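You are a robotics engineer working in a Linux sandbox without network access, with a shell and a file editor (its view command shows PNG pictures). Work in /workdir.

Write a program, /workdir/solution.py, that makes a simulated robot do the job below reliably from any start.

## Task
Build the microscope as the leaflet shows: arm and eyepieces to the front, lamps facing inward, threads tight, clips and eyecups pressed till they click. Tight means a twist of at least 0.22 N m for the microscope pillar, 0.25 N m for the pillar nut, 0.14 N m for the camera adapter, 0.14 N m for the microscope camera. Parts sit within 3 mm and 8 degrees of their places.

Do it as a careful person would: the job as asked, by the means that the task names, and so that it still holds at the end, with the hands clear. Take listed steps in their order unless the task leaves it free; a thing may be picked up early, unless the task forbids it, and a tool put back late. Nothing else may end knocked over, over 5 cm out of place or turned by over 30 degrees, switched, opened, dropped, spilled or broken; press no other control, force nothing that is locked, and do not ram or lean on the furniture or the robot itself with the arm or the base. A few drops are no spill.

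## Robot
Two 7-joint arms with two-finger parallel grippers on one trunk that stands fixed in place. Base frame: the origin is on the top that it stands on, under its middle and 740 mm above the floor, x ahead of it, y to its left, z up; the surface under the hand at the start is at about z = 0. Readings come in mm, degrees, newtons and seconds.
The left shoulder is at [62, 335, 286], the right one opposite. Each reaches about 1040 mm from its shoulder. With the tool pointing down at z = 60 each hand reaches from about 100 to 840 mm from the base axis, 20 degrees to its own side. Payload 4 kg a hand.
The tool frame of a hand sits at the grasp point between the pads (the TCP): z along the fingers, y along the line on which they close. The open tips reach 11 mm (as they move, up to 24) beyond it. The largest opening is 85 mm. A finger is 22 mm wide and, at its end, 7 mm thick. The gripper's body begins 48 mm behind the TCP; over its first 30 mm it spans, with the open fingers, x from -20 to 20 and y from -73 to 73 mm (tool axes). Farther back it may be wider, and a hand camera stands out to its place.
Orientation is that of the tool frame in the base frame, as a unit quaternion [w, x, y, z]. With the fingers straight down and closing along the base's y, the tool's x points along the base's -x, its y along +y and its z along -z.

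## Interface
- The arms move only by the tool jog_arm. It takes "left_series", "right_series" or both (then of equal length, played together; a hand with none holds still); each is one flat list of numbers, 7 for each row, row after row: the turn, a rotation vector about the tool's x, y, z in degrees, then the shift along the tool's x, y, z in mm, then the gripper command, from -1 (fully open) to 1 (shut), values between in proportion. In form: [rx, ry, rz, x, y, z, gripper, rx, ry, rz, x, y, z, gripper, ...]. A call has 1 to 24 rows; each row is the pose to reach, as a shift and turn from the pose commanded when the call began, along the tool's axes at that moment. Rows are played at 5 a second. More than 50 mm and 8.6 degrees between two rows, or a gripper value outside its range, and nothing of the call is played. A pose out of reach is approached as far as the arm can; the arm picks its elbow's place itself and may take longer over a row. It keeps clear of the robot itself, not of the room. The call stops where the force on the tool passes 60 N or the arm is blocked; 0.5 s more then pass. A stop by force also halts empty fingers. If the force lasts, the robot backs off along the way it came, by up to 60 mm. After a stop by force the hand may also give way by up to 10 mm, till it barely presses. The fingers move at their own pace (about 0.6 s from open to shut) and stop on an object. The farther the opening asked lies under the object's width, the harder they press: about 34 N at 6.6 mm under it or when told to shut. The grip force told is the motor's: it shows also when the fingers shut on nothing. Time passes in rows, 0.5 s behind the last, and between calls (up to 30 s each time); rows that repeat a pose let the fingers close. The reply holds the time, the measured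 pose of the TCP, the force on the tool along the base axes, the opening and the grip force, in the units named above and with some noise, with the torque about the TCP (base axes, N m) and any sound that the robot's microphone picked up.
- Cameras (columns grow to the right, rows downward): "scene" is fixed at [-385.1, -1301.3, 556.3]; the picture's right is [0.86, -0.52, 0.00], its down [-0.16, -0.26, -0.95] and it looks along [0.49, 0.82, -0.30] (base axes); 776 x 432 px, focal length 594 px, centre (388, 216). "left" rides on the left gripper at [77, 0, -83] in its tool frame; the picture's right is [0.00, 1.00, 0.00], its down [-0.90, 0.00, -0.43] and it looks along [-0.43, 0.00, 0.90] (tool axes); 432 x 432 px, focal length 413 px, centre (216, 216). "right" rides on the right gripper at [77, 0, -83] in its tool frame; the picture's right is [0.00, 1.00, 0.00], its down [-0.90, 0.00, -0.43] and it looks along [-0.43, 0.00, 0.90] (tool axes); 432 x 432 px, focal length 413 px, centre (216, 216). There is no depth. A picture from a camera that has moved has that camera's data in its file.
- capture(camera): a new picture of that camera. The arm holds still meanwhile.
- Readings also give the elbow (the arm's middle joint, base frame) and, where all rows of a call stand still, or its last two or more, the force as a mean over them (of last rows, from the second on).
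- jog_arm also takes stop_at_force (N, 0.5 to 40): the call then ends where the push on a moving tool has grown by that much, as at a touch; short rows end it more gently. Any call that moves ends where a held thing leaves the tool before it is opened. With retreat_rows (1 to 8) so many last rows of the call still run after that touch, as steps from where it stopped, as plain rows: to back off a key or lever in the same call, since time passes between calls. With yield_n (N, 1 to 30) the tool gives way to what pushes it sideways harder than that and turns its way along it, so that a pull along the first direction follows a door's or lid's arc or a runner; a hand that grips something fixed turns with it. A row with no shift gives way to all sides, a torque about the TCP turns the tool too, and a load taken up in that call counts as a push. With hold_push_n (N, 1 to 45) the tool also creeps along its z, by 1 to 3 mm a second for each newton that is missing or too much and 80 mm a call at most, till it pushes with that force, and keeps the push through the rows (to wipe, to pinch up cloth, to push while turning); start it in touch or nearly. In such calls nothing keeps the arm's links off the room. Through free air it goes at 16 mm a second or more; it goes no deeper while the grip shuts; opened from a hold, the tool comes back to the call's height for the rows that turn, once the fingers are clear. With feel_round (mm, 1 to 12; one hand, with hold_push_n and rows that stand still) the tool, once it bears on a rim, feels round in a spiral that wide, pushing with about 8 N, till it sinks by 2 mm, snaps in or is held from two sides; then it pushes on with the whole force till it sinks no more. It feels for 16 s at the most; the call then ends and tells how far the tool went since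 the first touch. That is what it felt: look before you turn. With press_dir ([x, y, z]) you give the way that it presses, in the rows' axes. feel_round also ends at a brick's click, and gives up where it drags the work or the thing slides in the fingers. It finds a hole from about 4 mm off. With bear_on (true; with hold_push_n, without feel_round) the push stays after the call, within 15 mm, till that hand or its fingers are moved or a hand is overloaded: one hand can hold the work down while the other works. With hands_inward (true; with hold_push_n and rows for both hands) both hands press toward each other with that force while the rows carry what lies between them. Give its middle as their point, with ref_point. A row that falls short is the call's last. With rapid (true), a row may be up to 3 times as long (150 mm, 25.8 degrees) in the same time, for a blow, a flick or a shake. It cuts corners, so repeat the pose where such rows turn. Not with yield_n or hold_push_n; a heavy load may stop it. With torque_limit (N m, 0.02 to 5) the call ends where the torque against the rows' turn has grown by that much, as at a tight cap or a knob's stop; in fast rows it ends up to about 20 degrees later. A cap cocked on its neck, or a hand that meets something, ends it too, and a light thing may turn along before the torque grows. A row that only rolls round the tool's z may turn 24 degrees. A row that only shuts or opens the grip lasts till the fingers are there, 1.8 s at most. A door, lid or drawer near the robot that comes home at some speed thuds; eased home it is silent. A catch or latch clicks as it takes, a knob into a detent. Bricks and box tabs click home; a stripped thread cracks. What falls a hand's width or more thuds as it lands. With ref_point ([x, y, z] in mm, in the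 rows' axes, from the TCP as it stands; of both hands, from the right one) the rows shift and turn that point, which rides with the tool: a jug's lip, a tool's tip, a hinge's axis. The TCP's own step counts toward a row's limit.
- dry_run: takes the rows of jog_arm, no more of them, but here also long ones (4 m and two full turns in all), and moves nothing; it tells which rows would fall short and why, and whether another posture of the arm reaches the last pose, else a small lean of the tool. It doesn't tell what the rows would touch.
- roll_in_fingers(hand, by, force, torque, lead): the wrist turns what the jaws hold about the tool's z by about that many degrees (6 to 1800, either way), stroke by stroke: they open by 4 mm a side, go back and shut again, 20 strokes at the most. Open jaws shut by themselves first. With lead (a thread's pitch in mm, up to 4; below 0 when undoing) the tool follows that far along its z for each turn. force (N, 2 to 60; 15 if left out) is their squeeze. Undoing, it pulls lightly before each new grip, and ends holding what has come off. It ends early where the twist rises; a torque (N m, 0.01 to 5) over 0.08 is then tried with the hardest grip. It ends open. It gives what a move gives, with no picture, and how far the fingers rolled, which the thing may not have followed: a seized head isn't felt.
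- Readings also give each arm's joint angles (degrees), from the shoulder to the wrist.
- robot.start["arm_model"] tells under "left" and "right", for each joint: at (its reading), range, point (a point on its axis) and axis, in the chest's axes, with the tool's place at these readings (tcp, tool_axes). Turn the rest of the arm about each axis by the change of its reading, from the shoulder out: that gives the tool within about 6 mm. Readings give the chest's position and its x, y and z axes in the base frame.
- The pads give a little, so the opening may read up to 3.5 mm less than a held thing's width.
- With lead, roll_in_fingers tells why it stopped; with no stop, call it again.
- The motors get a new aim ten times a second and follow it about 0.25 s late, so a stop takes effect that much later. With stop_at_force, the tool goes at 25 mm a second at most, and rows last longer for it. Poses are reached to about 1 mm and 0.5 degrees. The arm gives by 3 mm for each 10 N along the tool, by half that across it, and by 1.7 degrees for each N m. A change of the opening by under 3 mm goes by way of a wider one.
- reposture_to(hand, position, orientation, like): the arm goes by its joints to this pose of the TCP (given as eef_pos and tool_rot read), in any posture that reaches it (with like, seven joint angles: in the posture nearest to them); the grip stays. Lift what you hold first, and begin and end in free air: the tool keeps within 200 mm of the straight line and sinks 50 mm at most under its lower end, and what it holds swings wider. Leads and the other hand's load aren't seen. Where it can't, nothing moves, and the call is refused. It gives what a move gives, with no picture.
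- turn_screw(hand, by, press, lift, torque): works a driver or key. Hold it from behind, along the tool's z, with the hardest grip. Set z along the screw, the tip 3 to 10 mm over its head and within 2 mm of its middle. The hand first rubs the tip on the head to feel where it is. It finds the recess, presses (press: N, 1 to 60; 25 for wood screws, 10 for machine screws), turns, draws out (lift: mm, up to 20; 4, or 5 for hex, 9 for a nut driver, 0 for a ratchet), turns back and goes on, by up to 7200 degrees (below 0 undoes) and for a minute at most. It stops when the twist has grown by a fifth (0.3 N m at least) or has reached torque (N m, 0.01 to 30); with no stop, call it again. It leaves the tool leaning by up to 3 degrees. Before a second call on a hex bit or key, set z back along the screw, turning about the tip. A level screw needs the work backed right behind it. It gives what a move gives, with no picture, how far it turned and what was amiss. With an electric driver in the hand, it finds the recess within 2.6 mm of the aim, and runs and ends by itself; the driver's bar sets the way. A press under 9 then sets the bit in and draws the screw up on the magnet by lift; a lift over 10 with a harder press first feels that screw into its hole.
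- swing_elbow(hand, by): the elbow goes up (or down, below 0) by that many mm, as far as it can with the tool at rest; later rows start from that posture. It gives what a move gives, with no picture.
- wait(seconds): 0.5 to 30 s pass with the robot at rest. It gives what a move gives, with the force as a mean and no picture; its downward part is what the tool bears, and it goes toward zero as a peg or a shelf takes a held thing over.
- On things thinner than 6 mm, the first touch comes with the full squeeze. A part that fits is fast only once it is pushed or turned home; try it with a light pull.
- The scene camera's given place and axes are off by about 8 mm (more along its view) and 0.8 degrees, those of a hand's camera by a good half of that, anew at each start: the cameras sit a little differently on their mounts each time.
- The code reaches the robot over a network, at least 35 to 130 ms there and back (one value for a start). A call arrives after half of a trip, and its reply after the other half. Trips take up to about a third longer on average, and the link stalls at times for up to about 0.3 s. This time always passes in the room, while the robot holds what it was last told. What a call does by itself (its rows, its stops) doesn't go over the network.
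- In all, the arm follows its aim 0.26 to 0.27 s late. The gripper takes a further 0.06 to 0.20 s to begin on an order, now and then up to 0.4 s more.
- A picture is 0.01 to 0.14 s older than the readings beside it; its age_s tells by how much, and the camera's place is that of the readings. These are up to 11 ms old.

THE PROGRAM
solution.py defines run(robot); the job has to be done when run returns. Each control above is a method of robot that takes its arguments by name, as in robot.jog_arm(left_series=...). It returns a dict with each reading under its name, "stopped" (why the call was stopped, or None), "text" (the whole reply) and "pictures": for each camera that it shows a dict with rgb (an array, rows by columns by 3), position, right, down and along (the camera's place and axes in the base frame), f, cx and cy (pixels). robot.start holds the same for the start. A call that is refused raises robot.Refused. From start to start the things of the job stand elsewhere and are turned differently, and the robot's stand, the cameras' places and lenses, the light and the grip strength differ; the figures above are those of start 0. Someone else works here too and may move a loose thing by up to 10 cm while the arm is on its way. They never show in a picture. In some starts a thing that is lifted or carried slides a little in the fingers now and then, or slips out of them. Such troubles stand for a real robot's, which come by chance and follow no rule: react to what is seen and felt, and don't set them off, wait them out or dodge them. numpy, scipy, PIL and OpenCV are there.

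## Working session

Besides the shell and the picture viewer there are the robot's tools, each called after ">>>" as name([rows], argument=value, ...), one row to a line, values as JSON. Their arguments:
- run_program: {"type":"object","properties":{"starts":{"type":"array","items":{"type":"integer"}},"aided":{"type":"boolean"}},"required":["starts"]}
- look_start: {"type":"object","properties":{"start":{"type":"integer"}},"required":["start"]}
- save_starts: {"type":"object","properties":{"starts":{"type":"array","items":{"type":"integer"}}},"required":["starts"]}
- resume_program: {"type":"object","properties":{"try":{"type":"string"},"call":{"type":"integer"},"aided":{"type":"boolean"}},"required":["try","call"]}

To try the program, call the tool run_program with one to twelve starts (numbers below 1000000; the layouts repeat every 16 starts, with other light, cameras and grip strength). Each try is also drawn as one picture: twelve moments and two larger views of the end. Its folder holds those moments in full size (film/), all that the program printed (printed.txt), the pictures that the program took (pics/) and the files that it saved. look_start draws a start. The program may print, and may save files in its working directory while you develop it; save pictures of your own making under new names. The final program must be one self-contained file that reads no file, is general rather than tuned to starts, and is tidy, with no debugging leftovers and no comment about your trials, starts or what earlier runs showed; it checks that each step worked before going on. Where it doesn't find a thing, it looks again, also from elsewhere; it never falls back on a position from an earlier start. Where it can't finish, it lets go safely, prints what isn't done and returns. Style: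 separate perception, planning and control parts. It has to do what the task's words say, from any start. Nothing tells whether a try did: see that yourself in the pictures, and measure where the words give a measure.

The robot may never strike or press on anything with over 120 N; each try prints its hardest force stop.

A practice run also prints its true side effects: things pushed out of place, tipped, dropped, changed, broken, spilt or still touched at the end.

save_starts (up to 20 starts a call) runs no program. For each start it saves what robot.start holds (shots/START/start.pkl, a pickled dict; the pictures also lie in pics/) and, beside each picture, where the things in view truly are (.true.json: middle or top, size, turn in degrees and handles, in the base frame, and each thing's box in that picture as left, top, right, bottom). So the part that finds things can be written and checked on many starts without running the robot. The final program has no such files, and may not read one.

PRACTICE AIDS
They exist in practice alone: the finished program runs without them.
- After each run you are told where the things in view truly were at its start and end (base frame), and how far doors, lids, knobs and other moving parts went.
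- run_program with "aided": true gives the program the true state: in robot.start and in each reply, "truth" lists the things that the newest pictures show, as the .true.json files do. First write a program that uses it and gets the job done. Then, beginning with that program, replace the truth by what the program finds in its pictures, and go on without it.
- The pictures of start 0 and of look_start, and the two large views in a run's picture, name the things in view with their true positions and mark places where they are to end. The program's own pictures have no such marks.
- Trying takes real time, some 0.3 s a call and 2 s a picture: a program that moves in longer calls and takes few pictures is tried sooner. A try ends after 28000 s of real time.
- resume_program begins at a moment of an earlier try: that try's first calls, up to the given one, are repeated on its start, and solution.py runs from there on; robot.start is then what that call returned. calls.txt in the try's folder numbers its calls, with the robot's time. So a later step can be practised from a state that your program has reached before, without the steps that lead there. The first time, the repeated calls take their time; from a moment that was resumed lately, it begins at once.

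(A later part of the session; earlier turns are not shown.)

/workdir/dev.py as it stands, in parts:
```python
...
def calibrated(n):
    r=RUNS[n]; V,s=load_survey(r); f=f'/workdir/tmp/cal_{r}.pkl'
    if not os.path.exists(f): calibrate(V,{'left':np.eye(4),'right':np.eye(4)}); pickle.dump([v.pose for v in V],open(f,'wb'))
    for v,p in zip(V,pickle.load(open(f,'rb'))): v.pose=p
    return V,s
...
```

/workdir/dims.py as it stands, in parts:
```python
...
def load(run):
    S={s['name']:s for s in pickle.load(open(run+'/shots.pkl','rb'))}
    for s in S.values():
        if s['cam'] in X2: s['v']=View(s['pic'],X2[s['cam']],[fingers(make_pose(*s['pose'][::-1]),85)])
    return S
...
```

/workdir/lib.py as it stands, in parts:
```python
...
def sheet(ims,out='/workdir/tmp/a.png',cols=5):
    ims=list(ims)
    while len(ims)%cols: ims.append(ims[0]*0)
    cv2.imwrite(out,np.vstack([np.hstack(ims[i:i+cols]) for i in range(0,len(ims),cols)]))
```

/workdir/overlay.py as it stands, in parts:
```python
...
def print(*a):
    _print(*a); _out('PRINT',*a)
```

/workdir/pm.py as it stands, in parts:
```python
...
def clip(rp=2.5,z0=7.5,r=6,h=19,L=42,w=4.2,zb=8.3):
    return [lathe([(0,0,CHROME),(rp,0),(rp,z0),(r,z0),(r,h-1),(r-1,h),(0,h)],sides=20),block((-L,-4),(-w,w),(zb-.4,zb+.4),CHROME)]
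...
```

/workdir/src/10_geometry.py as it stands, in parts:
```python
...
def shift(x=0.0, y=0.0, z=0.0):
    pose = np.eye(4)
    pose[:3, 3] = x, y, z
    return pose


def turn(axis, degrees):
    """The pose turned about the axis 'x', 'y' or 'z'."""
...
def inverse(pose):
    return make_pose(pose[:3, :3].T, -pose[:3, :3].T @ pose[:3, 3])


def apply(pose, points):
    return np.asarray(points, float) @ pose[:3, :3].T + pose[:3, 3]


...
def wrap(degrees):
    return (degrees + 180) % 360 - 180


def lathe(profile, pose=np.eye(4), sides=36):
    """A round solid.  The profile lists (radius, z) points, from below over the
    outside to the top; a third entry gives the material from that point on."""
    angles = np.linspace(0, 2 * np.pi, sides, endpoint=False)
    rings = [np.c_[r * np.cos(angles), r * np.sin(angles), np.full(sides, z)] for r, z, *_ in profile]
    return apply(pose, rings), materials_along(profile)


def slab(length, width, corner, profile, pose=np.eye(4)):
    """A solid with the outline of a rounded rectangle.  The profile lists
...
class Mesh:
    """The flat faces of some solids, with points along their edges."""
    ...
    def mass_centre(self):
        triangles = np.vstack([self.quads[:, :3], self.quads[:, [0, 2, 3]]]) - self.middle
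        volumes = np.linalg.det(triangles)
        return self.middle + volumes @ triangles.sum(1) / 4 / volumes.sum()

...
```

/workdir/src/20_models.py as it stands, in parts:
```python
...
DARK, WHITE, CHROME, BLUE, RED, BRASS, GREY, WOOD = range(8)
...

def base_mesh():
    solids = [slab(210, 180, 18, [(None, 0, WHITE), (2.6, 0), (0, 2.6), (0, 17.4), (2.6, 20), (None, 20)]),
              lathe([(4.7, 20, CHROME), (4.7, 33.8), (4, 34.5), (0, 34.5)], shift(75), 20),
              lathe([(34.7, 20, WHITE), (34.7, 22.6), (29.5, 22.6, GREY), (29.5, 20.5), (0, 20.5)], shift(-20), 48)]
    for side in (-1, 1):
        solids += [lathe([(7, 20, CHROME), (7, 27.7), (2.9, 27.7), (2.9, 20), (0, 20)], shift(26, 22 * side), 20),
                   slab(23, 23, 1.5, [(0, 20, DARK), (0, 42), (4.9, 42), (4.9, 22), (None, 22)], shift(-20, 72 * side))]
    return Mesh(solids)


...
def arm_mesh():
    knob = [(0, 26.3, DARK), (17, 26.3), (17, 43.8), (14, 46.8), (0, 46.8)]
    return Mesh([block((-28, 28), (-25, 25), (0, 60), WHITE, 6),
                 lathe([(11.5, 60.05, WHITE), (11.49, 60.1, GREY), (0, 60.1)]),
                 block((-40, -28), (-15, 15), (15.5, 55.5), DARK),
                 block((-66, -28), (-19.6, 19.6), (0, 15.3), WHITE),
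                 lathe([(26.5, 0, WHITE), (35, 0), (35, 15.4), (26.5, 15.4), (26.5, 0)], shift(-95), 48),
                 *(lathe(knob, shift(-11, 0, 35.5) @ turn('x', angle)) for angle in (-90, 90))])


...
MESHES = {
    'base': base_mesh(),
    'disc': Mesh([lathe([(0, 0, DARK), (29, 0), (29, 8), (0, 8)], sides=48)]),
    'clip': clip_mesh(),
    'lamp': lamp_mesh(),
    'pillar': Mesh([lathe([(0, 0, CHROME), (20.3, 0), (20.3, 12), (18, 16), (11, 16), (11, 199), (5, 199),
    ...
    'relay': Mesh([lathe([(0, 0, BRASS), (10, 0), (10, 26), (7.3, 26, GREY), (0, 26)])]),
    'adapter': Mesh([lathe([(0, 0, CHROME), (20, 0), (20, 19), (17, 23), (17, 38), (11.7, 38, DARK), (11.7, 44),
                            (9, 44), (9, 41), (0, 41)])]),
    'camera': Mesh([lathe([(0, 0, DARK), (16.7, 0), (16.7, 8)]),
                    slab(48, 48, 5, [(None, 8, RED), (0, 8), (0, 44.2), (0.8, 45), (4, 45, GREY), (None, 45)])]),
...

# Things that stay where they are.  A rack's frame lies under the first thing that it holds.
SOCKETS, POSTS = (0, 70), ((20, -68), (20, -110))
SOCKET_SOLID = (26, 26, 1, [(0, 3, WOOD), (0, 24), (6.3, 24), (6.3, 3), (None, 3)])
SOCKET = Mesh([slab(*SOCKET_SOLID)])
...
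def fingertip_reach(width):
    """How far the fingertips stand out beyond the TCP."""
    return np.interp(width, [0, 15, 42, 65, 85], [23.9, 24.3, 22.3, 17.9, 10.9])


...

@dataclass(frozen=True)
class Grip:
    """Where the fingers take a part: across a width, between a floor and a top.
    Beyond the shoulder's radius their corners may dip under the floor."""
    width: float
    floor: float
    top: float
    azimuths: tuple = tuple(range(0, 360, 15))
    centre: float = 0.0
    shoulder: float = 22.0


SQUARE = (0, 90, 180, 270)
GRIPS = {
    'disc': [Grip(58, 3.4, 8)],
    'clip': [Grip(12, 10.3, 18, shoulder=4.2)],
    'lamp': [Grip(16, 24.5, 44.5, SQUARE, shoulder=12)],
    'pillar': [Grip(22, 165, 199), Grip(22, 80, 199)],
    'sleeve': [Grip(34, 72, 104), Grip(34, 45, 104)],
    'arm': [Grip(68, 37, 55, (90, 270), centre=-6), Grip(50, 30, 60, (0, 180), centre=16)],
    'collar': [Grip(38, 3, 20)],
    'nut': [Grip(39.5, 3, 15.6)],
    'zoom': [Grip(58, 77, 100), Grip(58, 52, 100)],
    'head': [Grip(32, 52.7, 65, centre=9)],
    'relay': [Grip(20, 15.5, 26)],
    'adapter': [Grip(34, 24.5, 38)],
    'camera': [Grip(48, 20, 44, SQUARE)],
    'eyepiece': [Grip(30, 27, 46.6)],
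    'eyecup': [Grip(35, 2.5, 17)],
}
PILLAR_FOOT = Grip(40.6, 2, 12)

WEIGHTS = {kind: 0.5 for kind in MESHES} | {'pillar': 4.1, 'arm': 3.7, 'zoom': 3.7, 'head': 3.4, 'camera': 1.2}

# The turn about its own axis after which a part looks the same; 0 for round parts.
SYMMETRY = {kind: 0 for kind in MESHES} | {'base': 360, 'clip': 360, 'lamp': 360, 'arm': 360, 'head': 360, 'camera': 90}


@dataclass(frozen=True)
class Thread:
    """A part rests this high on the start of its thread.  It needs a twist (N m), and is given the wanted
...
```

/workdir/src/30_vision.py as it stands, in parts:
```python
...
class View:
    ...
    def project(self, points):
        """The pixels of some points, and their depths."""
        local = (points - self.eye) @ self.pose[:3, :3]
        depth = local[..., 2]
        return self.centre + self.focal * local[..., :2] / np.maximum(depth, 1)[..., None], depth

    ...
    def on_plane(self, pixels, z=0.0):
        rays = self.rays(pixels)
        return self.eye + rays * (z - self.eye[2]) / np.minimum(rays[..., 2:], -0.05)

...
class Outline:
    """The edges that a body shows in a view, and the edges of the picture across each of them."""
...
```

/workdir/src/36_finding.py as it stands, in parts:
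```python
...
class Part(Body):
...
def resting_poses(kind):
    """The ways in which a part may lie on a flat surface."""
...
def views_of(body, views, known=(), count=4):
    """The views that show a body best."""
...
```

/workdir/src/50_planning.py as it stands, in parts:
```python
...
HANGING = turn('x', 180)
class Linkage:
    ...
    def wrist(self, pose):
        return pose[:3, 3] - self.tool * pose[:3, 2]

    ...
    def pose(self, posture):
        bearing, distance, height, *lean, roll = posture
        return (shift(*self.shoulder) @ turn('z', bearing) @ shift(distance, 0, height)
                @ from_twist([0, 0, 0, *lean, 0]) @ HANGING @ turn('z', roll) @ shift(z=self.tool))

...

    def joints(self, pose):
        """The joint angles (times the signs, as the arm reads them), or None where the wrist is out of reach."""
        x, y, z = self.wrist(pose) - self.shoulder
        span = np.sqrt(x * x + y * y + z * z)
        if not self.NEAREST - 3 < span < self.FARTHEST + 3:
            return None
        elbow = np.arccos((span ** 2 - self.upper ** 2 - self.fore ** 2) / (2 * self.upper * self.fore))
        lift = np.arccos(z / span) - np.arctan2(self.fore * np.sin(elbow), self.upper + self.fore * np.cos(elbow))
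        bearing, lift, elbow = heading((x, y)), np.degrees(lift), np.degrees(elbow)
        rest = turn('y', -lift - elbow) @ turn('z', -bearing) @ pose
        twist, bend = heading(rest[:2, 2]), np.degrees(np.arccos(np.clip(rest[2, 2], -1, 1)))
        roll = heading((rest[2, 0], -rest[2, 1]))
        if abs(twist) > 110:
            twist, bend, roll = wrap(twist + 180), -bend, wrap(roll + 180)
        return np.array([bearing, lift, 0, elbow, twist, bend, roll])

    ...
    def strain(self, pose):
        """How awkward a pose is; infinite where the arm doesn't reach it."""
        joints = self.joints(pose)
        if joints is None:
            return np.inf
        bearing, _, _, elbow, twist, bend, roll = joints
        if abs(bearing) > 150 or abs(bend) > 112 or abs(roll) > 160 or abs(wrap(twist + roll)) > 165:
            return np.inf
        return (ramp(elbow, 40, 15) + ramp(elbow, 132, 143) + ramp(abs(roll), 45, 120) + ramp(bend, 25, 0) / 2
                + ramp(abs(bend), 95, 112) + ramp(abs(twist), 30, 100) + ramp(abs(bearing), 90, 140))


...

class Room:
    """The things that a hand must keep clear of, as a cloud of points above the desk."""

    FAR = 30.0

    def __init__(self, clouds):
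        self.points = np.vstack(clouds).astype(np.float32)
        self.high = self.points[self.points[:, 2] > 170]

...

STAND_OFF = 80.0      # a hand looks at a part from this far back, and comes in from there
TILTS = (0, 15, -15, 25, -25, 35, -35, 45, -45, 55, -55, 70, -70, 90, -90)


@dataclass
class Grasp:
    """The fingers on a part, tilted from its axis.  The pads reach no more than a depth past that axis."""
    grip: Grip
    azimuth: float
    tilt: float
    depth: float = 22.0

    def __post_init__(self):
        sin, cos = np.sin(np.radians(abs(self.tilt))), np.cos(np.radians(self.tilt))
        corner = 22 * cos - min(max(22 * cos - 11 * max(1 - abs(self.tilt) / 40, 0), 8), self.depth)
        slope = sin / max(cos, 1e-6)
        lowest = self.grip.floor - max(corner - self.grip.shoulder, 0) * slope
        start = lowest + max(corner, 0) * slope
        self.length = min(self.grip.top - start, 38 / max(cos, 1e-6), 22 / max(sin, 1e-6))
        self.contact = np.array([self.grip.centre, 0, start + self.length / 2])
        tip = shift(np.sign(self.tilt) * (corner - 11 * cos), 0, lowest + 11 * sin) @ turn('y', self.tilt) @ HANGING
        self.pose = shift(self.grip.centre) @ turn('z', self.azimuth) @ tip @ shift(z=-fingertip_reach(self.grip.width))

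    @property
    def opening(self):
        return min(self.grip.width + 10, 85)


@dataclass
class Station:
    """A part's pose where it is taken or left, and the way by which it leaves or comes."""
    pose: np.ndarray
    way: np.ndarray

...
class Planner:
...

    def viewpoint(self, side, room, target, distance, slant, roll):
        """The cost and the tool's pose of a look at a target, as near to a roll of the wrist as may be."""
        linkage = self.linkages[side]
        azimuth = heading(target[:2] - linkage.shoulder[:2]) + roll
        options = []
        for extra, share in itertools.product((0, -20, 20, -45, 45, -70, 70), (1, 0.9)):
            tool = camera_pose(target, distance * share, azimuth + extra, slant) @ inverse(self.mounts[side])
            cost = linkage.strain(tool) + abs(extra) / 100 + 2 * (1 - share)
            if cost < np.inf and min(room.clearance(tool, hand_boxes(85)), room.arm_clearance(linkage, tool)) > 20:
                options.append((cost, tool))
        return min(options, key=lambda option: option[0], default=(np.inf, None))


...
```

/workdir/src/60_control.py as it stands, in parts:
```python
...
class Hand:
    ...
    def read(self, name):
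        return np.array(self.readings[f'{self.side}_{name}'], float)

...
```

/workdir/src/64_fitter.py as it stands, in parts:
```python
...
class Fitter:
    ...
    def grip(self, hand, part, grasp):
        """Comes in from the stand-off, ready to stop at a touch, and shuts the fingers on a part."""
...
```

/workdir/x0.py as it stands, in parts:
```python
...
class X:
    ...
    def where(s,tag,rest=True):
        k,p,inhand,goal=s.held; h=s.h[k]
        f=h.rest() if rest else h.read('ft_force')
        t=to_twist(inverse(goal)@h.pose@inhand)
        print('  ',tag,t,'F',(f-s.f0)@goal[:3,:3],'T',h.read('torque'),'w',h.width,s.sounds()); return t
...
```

View /workdir/tmp/a.png

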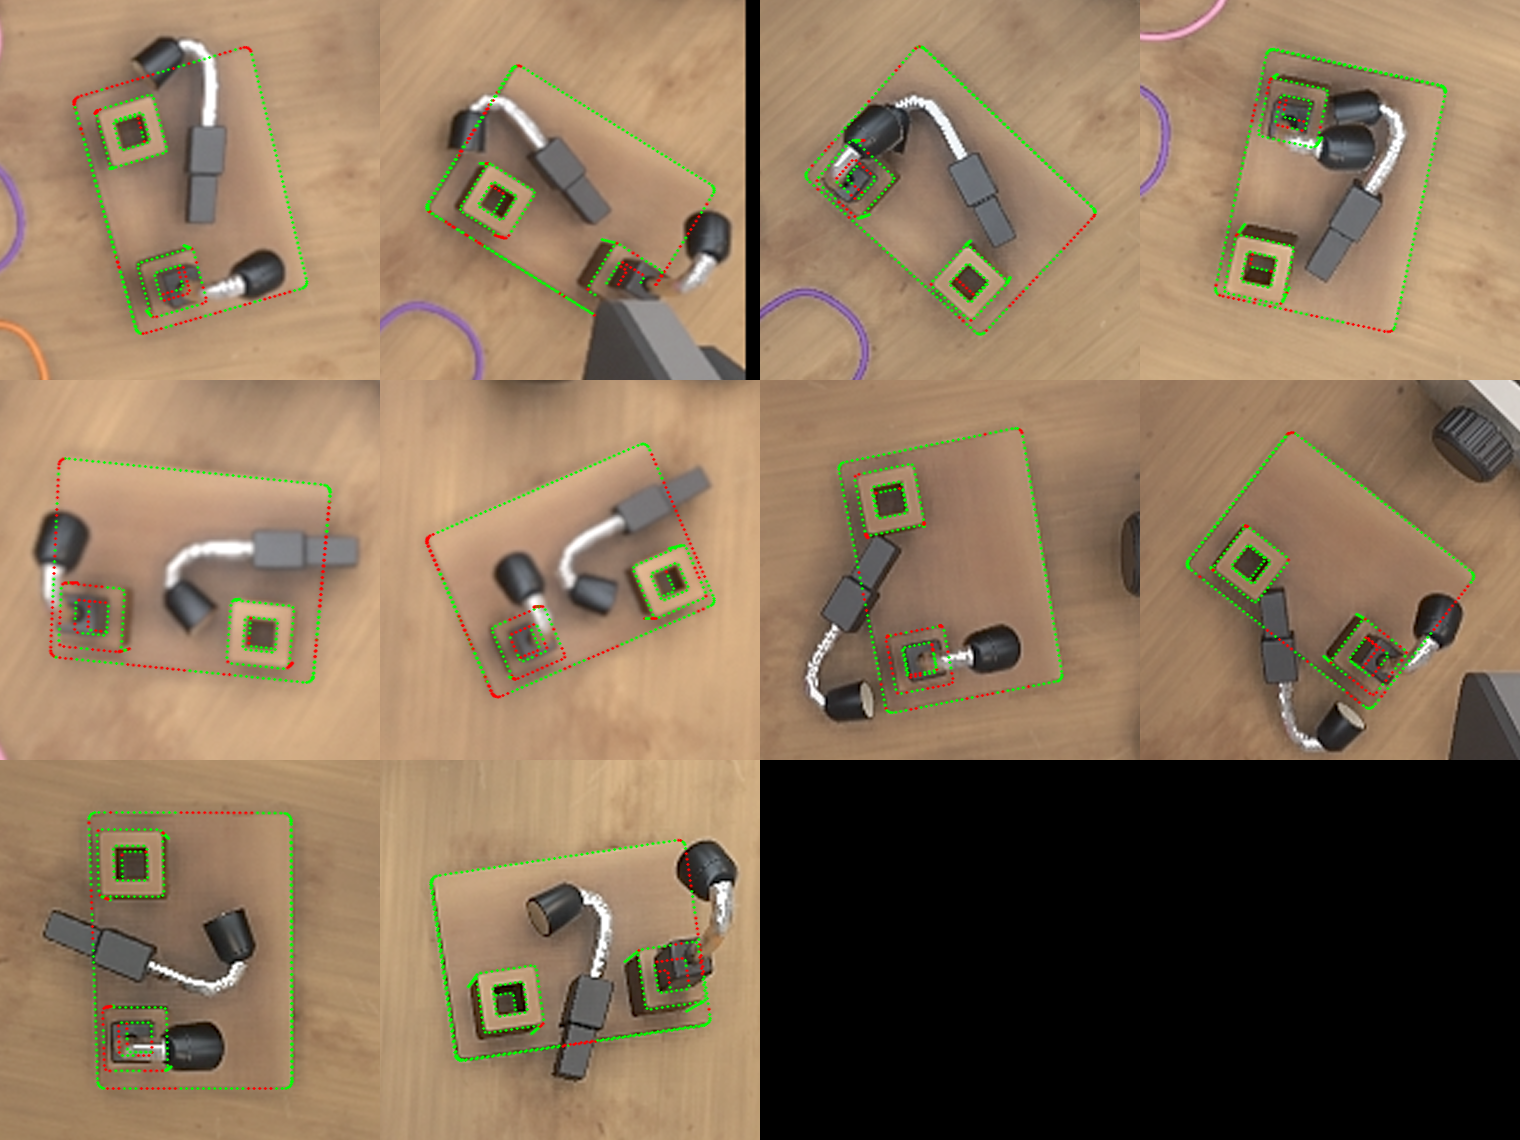

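```bash
cd /workdir && cp -r src tmp/src_ctx4
python3 - <<'E'
import re
p='/workdir/src/20_models.py'; s=open(p).read()
a=s.index('@dataclass(frozen=True)\nclass Grip'); b=s.index('WEIGHTS =')
s=s[:a]+'''@dataclass(frozen=True)
class Grip:
    """Where the fingers take a part: across a width, between a floor and a top, in the part's axes or in
    axes turned from them.  Beyond the shoulder's radius their corners may dip under the floor.
    Where the part lies on its side, there is some room under the middle of the grip."""
    width: float
    floor: float
    top: float
    azimuths: tuple = tuple(range(0, 360, 15))
    centre: float = 0.0
    shoulder: float = 22.0
    turned: tuple = ('x', 0)
    room: float = 0.0


SQUARE, LENGTHWISE, CROSSWISE = (0, 90, 180, 270), (90, 270), (0, 180)
FLIPPED = ('x', 180)

# The first grip is the one to fit a part with; the others serve where it has fallen over or is hemmed in.
GRIPS = {
    'disc': (Grip(58, 3.4, 8), Grip(58, 1.4, 8), Grip(58, -6.6, 0, turned=FLIPPED)),
    'clip': (Grip(12, 10.3, 18, shoulder=4.2), Grip(12, -17.5, -7.3, CROSSWISE, shoulder=6, turned=FLIPPED),
             Grip(12, -4, 6, CROSSWISE, 13, turned=('y', -90))),
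    'lamp': (Grip(16, 24.5, 44.5, SQUARE, shoulder=12), Grip(7.8, 46, 65, SQUARE, shoulder=9, room=4),
             Grip(11.5, -21, 0, SQUARE, shoulder=9, turned=FLIPPED, room=2)),
    'pillar': (Grip(22, 165, 199), Grip(22, 80, 199), Grip(22, 50, 199, room=3)),
    'sleeve': (Grip(34, 72, 104), Grip(34, 45, 104), Grip(34, 25, 104)),
    'arm': (Grip(68, 37, 55, LENGTHWISE, -6), Grip(50, 30, 60, CROSSWISE, 16), Grip(68, 18, 55, LENGTHWISE, -6),
            Grip(50, -30, 0, CROSSWISE, 16, turned=FLIPPED), Grip(39.2, -15, 0, CROSSWISE, -44, turned=FLIPPED),
            Grip(60, -12, 28, LENGTHWISE, -30, turned=('y', 90))),
    'collar': (Grip(38, 3, 20),),
    'nut': (Grip(39.5, 3, 15.6), Grip(39.5, -15.6, 0, turned=FLIPPED)),
    'zoom': (Grip(58, 77, 100), Grip(58, 52, 100), Grip(52, 25, 47, shoulder=30), Grip(52, -47, -18.5, turned=FLIPPED)),
    'head': (Grip(32, 52.7, 65, centre=9), Grip(56, 18, 47, LENGTHWISE), Grip(56, -44, -15, LENGTHWISE, turned=FLIPPED),
             Grip(40, -10, 0, turned=FLIPPED), Grip(65, -16, 7, LENGTHWISE, 32.5, turned=('y', -90)),
             Grip(65, -2, 20, LENGTHWISE, -32.5, turned=('y', 90))),
    'relay': (Grip(20, 15.5, 26), Grip(20, 3, 26), Grip(20, -23, 0, turned=FLIPPED)),
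    'adapter': (Grip(34, 24.5, 38), Grip(40, 2, 19), Grip(40, -19, 0, turned=FLIPPED)),
    'camera': (Grip(48, 20, 44, SQUARE), Grip(48, 10, 44, SQUARE), Grip(48, -40, -8, SQUARE, turned=FLIPPED)),
    'eyepiece': (Grip(30, 27, 46.6), Grip(22.4, -23, 0, turned=FLIPPED)),
    'eyecup': (Grip(35, 2.5, 17), Grip(35, -14.5, 0, turned=FLIPPED)),
}
PILLAR_FOOT = Grip(40.6, 2, 12)

'''+s[b:]
s=s.replace('''def base_mesh():
    solids = [slab(210, 180, 18, [(None, 0, WHITE), (2.6, 0), (0, 2.6), (0, 17.4), (2.6, 20), (None, 20)]),''','''def lamp_sockets():
    profile = [(None, 20, DARK), (0, 20), (0, 42), (4.9, 42), (4.9, 22), (None, 22)]
    return [slab(23, 23, 1.5, profile, shift(-20, 72 * side)) for side in (-1, 1)]


def base_mesh():
    solids = [slab(210, 180, 16, [(None, 0, WHITE), (2.6, 0), (0, 2.6), (0, 15), (1.5, 18.5), (5, 20), (None, 20)]),''')
s=s.replace('''    for side in (-1, 1):
        solids += [lathe([(7, 20, CHROME), (7, 27.7), (2.9, 27.7), (2.9, 20), (0, 20)], shift(26, 22 * side), 20),
                   slab(23, 23, 1.5, [(0, 20, DARK), (0, 42), (4.9, 42), (4.9, 22), (None, 22)], shift(-20, 72 * side))]
    return Mesh(solids)''','''    boss = [(7, 20, CHROME), (7, 27.7), (2.9, 27.7), (2.9, 20), (0, 20)]
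    return Mesh([*solids, *lamp_sockets(), *(lathe(boss, shift(26, 22 * side), 20) for side in (-1, 1))])''')
s=s.replace('''    'adapter': Mesh([lathe([(0, 0, CHROME), (20, 0), (20, 19),''','''    'adapter': Mesh([lathe([(0, 9, DARK), (16.5, 9), (16.5, 0, CHROME), (20, 0), (20, 19),''')
s=s.replace('''    'camera': Mesh([lathe([(0, 0, DARK), (16.7, 0), (16.7, 8)]),''','''    'camera': Mesh([lathe([(0, 7, DARK), (12.3, 7), (12.3, 0), (16.7, 0), (16.7, 8)]),''')
s=s.replace('''

# Things that stay where''','''
# The base's rounded rim shows no sharp edges, so its exact place is taken from its sockets.
LANDMARKS = MESHES | {'base': Mesh(lamp_sockets())}

# Things that stay where''')
open(p,'w').write(s)
E
cat > tmp/lm.py <<'E'
exec(open('/workdir/dev.py').read())
ims=[]
for n in (0,9,12,13):
    d=pickle.load(open(f'tmp/desk_{n}.pkl','rb')); V,s=calibrated(n)
    L=[Part(MESHES[k],p,k,q) for k,p,q in d['parts'] if k=='lamp']; L=max(L,key=lambda p:p.lean)
    vs=views_of(L,V)[:2]
    # rectify on the lamp's mid plane
    for v in vs[:1]:
        xs=np.arange(-15,45,1/7); zs=np.arange(92,-6,-1/7); X,Z=np.meshgrid(xs,zs)
        P=apply(L.pose,np.stack([X,0*X+5,Z],-1).reshape(-1,3)); px=v.project(P)[0].reshape(*X.shape,2).astype(np.float32)
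        im=cv2.remap(v.rgb[...,::-1].copy(),px[...,0],px[...,1],cv2.INTER_CUBIC)
        o=Outline(L,v); q=apply(inverse(L.pose),v.on_plane(o.pixels,L.pose[2,3]+5))
        for x,_,z in q: cv2.circle(im,(int((x+15)*7),int((92-z)*7)),1,(0,255,0),-1)
        ims.append(im)
sheet(ims,cols=4)
for k in MESHES:
    if k=='base': continue
    m=MESHES[k]; o=[]
    for p in resting_poses(k):
        c=apply(p,m.mass_centre); pts=apply(p,m.quads.reshape(-1,3)); foot=pts[pts[:,2]<0.3,:2]
        try: e=ConvexHull(foot).equations; mg=np.degrees(np.arctan2(-(e[:,:2]@c[:2]+e[:,2]).max(),c[2]))
        except Exception: mg=0
        o.append('%s m%.0f'%(p[2,:3].round(2),mg))
    print(k,m.mass_centre.round(1),*o)
E
OMP_NUM_THREADS=1 python3 tmp/lm.py; ls runs/029_start19 runs/009_start2 | head -80 | tr '\n' ' '
```

```text
disc [-0. -0.  4.] [0. 0. 1.] m82 [-1.    0.07  0.  ] m4 [-0.  0. -1.] m82
clip [-3.2  0.  11.7] [0.21 0.   0.98] m11 [ 0.05 -1.    0.  ] m31 [0.05 1.   0.  ] m31 [-0.99  0.16  0.  ] m3 [ 0.25  0.   -0.97] m8
lamp [ 7.5  0.  44.8] [-0.92  0.    0.39] m14 [ 0.01 -1.    0.01] m50 [0.01 1.   0.01] m50
pillar [ 0.   0.  86.3] [0. 0. 1.] m13 [-0.99  0.09 -0.05] m5 [-0.  0. -1.] m2
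sleeve [ 0.  0. 52.] [0. 0. 1.] m18 [-1.   -0.09  0.  ] m5
arm [-16.4  -0.   27.4] [0. 0. 1.] m46 [ 0. -1.  0.] m5 [0. 1. 0.] m5 [-1.  0.  0.] m25 [ 0.35  0.   -0.94] m1 [ 0.01  0.   -1.  ] m19
collar [-0. -0. 10.] [0. 0. 1.] m62 [-1.    0.09 -0.  ] m5
nut [-0.  -0.   9.7] [0. 0. 1.] m64 [-1.   -0.09  0.  ] m5 [-0.  0. -1.] m56
zoom [-0.  0. 52.] [0. 0. 1.] m24 [-1.    0.07  0.06] m4 [-0.  0. -1.] m31
head [-4.8 -0.  33.1] [0. 0. 1.] m25 [ 0. -1.  0.] m16 [0. 1. 0.] m16 [-1.  0.  0.] m23 [0.83 0.   0.56] m19 [-0.24  0.   -0.97] m19
relay [-0.  0. 13.] [0. 0. 1.] m37 [-1.   -0.09  0.  ] m5 [-0.  0. -1.] m37
adapter [-0.   0.  21.5] [0. 0. 1.] m43 [-0.98 -0.09 -0.16] m5 [-0.  0. -1.] m27
camera [ 0.  -0.  24.9] [0. 0. 1.] m34 [-1.  0.  0.] m35 [-0.  0. -1.] m49
eyepiece [ 0.   0.  28.9] [0. 0. 1.] m21 [-1.    0.09  0.  ] m5 [-0.  0. -1.] m29
eyecup [-0.   0.   7.8] [0. 0. 1.] m65 [-0.99 -0.09  0.1 ] m5 [-0.  0. -1.] m63
runs/009_start2: adapter_0.png adapter_held.png adapter_u.png arm_0.png arm_1.png arm_held.png arm_u.png calls.txt camera_0.png camera_held.png camera_u.png clip_0.png clip_1.png clip_held.png clip_u.png collar_0.png collar_held.png collar_u.png cup_0.png cup_held.png cup_u.png disc_0.png disc_held.png disc_u.png eyep_0.png eyep_held.png eyep_u.png film film.png head_0.png head_1.png head_held.png head_u.png lamp_0.png lamp_1.png lamp_held.png lamp_u.png nut_0.png nut_held.png nut_u.png pics pillar_0.png pillar_held.png pillar_u.png printed.txt shots.pkl sleeve_0.png sleeve_held.png sleeve_u.png solution.py zoom_0.png zoom_held.png zoom_u.png  runs/029_start19: calls.txt film film.png keep log.txt pics printed.txt solution.py state 
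```

View /workdir/tmp/a.png

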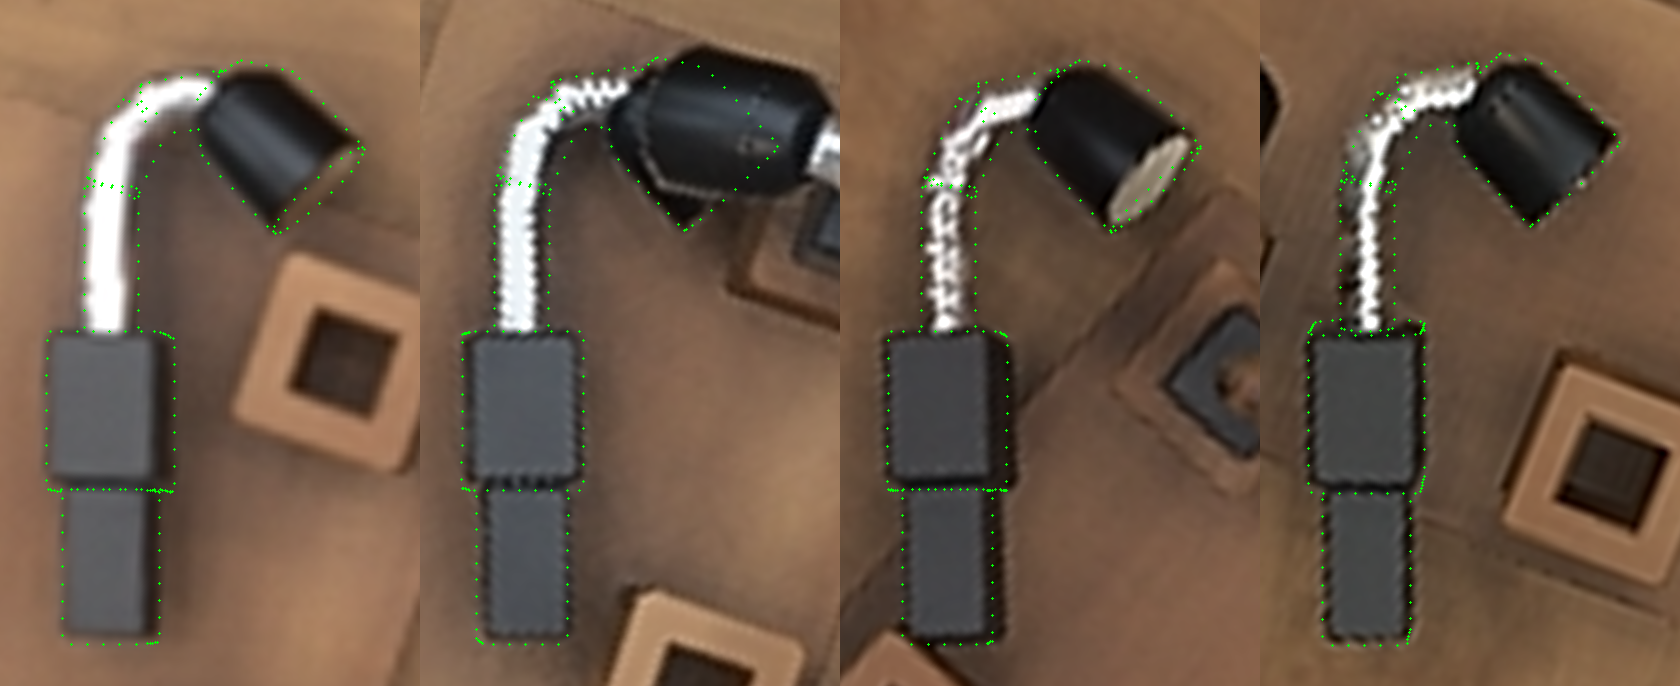

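```bash
cd /workdir && python3 - <<'E'
import cv2,numpy as np,glob
ims=[]
for k in 'disc nut zoom head eyep cup adapter camera pillar arm'.split():
    im=cv2.imread(f'runs/009_start2/{k}_u.png'); h,w=im.shape[:2]
    ims.append(cv2.resize(im[h//6:-h//6,w//6:-w//6],(260,260)))
cv2.imwrite('tmp/a.png',np.vstack([np.hstack(ims[:5]),np.hstack(ims[5:])]))
E
```

```text
(no output)
```

View /workdir/tmp/a.png

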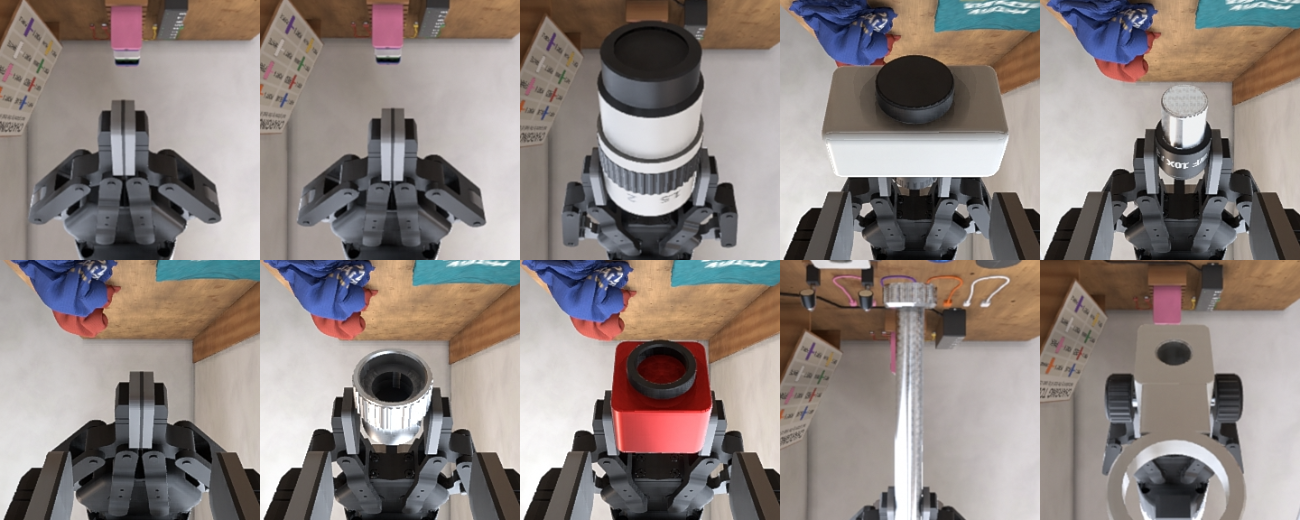

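```bash
cd /workdir && python3 - <<'E'
p='/workdir/src/20_models.py'; s=open(p).read()
s=s.replace("lathe([(0, 7, DARK), (12.3, 7), (12.3, 0), (16.7, 0), (16.7, 8)])","lathe([(12.3, 8, DARK), (12.3, 0), (16.7, 0), (16.7, 8)])")
s=s.replace("""                 lathe([(11.5, 60.05, WHITE), (11.49, 60.1, GREY), (0, 60.1)]),
""","""                 lathe([(11.5, 60.05, WHITE), (11.49, 60.1, GREY), (0, 60.1)]),
                 lathe([(0, -0.1, GREY), (11.49, -0.1, WHITE), (11.5, -0.05)]),
""")
s=s.replace("lathe([(0, 9, DARK), (16.5, 9), (16.5, 0, CHROME), (20, 0), (20, 19), (17, 23), (17, 38), (11.7, 38, DARK), (11.7, 44),\n                            (9, 44), (9, 41), (0, 41)])",
 "lathe([(0, 9, DARK), (16.5, 9), (16.5, 0, CHROME), (20, 0), (20, 19), (17, 23), (17, 38),\n                            (11.7, 38, DARK), (11.7, 44), (9, 44), (9, 41), (0, 41)])")
open(p,'w').write(s)

p='/workdir/src/50_planning.py'; s=open(p).read()
a=s.index('    def joints(self, pose):'); b=s.index('class Room:')
s=s[:a]+'''    def joints(self, poses):
        """The joint angles (times the signs, as the arm reads them); NaN where the wrist is out of reach."""
        x, y, z = (self.wrist(poses) - self.shoulder).T
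        span = np.sqrt(x * x + y * y + z * z)
        span = np.where((self.NEAREST - 3 < span) & (span < self.FARTHEST + 3), span, np.nan)
        elbow = np.arccos((span ** 2 - self.upper ** 2 - self.fore ** 2) / (2 * self.upper * self.fore))
        lift = np.arccos(z / span) - np.arctan2(self.fore * np.sin(elbow), self.upper + self.fore * np.cos(elbow))
        bearing = np.arctan2(y, x)
        xs, ys, zs = poses[..., 0, :3].T, poses[..., 1, :3].T, poses[..., 2, :3].T
        outward, across = xs * np.cos(bearing) + ys * np.sin(bearing), ys * np.cos(bearing) - xs * np.sin(bearing)
        cos, sin = np.cos(lift + elbow), np.sin(lift + elbow)
        under, along = outward * cos - zs * sin, outward * sin + zs * cos
        twist, bend = np.arctan2(across[2], under[2]), np.arccos(np.clip(along[2], -1, 1))
        roll, flip = np.arctan2(-along[1], along[0]), np.abs(twist) > np.radians(110)
        angles = [bearing, lift, 0 * lift, elbow, twist + np.pi * flip, np.where(flip, -bend, bend), roll + np.pi * flip]
        return wrap(np.degrees(angles))

    def elbow(self, joints):
        return self.shoulder + apply(turn('z', joints[0]) @ turn('y', joints[1]), [0, 0, self.upper])

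    def strain(self, poses):
        """How awkward poses are; infinite where the arm doesn't reach them."""
        bearing, _, _, elbow, twist, bend, roll = self.joints(poses)
        reached = (abs(bearing) < 150) & (abs(bend) < 112) & (abs(roll) < 160) & (abs(wrap(twist + roll)) < 165)
        cost = (ramp(elbow, 40, 15) + ramp(elbow, 132, 143) + ramp(abs(roll), 45, 120) + ramp(bend, 25, 0) / 2
                + ramp(abs(bend), 95, 112) + ramp(abs(twist), 30, 100) + ramp(abs(bearing), 90, 140))
        return np.where(reached, cost, np.inf)


def ramp(value, start, end):
    """A cost that is 0 up to the start, and has grown to 1 at the end."""
    return np.maximum((value - start) / (end - start), 0) ** 2


'''+s[b:]
s=s.replace("        return pose[:3, 3] - self.tool * pose[:3, 2]","        return pose[..., :3, 3] - self.tool * pose[..., :3, 2]")
s=s.replace("""        if joints is None:
            return -np.inf""","""        if np.isnan(joints[1]):
            return -np.inf""")
a=s.index('STAND_OFF = 80.0'); b=s.index('    def viewpoint(')
s=s[:a]+'''STAND_OFF = 80.0      # a hand looks at a part from this far back, and comes in from there
TILTS = (0, 15, -15, 25, -25, 35, -35, 45, -45, 55, -55, 70, -70, 90, -90)
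SIDES = ('left', 'right')


@dataclass(eq=False)
class Grasp:
    """The fingers on a part, tilted from the axis of a grip.  The pose is the tool's, in the part's frame."""
    grip: Grip
    azimuth: float
    tilt: float
    gape: float = 10.0

    def __post_init__(self):
        grip = self.grip
        sin, cos = np.sin(np.radians(abs(self.tilt))), np.cos(np.radians(self.tilt))
        corner = max(22 * cos - 11 * max(1 - abs(self.tilt) / 40, 0), 8)
        if abs(self.tilt) > 30:
            corner = min(corner, grip.width / 2 + grip.room - 1.2)
        corner = 22 * cos - corner if self.tilt == 0 else corner
        slope = sin / max(cos, 1e-6)
        lowest = grip.floor - max(corner - grip.shoulder, 0) * slope
        start = lowest + max(corner, 0) * slope
        self.length = min(grip.top - start, 38 / max(cos, 1e-6), 22 / max(sin, 1e-6))
        frame = turn(*grip.turned) @ shift(grip.centre) @ turn('z', self.azimuth)
        self.contact = apply(frame, [0, 0, start + self.length / 2])
        tip = shift(np.sign(self.tilt) * (corner - 11 * cos), 0, lowest + 11 * sin) @ turn('y', self.tilt) @ HANGING
        self.pose = frame @ tip @ shift(z=-fingertip_reach(grip.width))

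    @property
    def opening(self):
        return min(self.grip.width + self.gape, 85)
'''+'''

@@PLANNER@@
'''+s[b:]
open(p,'w').write(s)
E
git diff --no-index --stat tmp/src_ctx4 src | tail -3; sed -n '/^class Grasp/,/^class Station/p' tmp/src_ctx4/50_planning.py
```

```text
class Grasp:
    """The fingers on a part, tilted from its axis.  The pads reach no more than a depth past that axis."""
    grip: Grip
    azimuth: float
    tilt: float
    depth: float = 22.0

    def __post_init__(self):
        sin, cos = np.sin(np.radians(abs(self.tilt))), np.cos(np.radians(self.tilt))
        corner = 22 * cos - min(max(22 * cos - 11 * max(1 - abs(self.tilt) / 40, 0), 8), self.depth)
        slope = sin / max(cos, 1e-6)
        lowest = self.grip.floor - max(corner - self.grip.shoulder, 0) * slope
        start = lowest + max(corner, 0) * slope
        self.length = min(self.grip.top - start, 38 / max(cos, 1e-6), 22 / max(sin, 1e-6))
        self.contact = np.array([self.grip.centre, 0, start + self.length / 2])
        tip = shift(np.sign(self.tilt) * (corner - 11 * cos), 0, lowest + 11 * sin) @ turn('y', self.tilt) @ HANGING
        self.pose = shift(self.grip.centre) @ turn('z', self.azimuth) @ tip @ shift(z=-fingertip_reach(self.grip.width))

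    @property
    def opening(self):
        return min(self.grip.width + 10, 85)


@dataclass
class Station:bash: git: command not found
```

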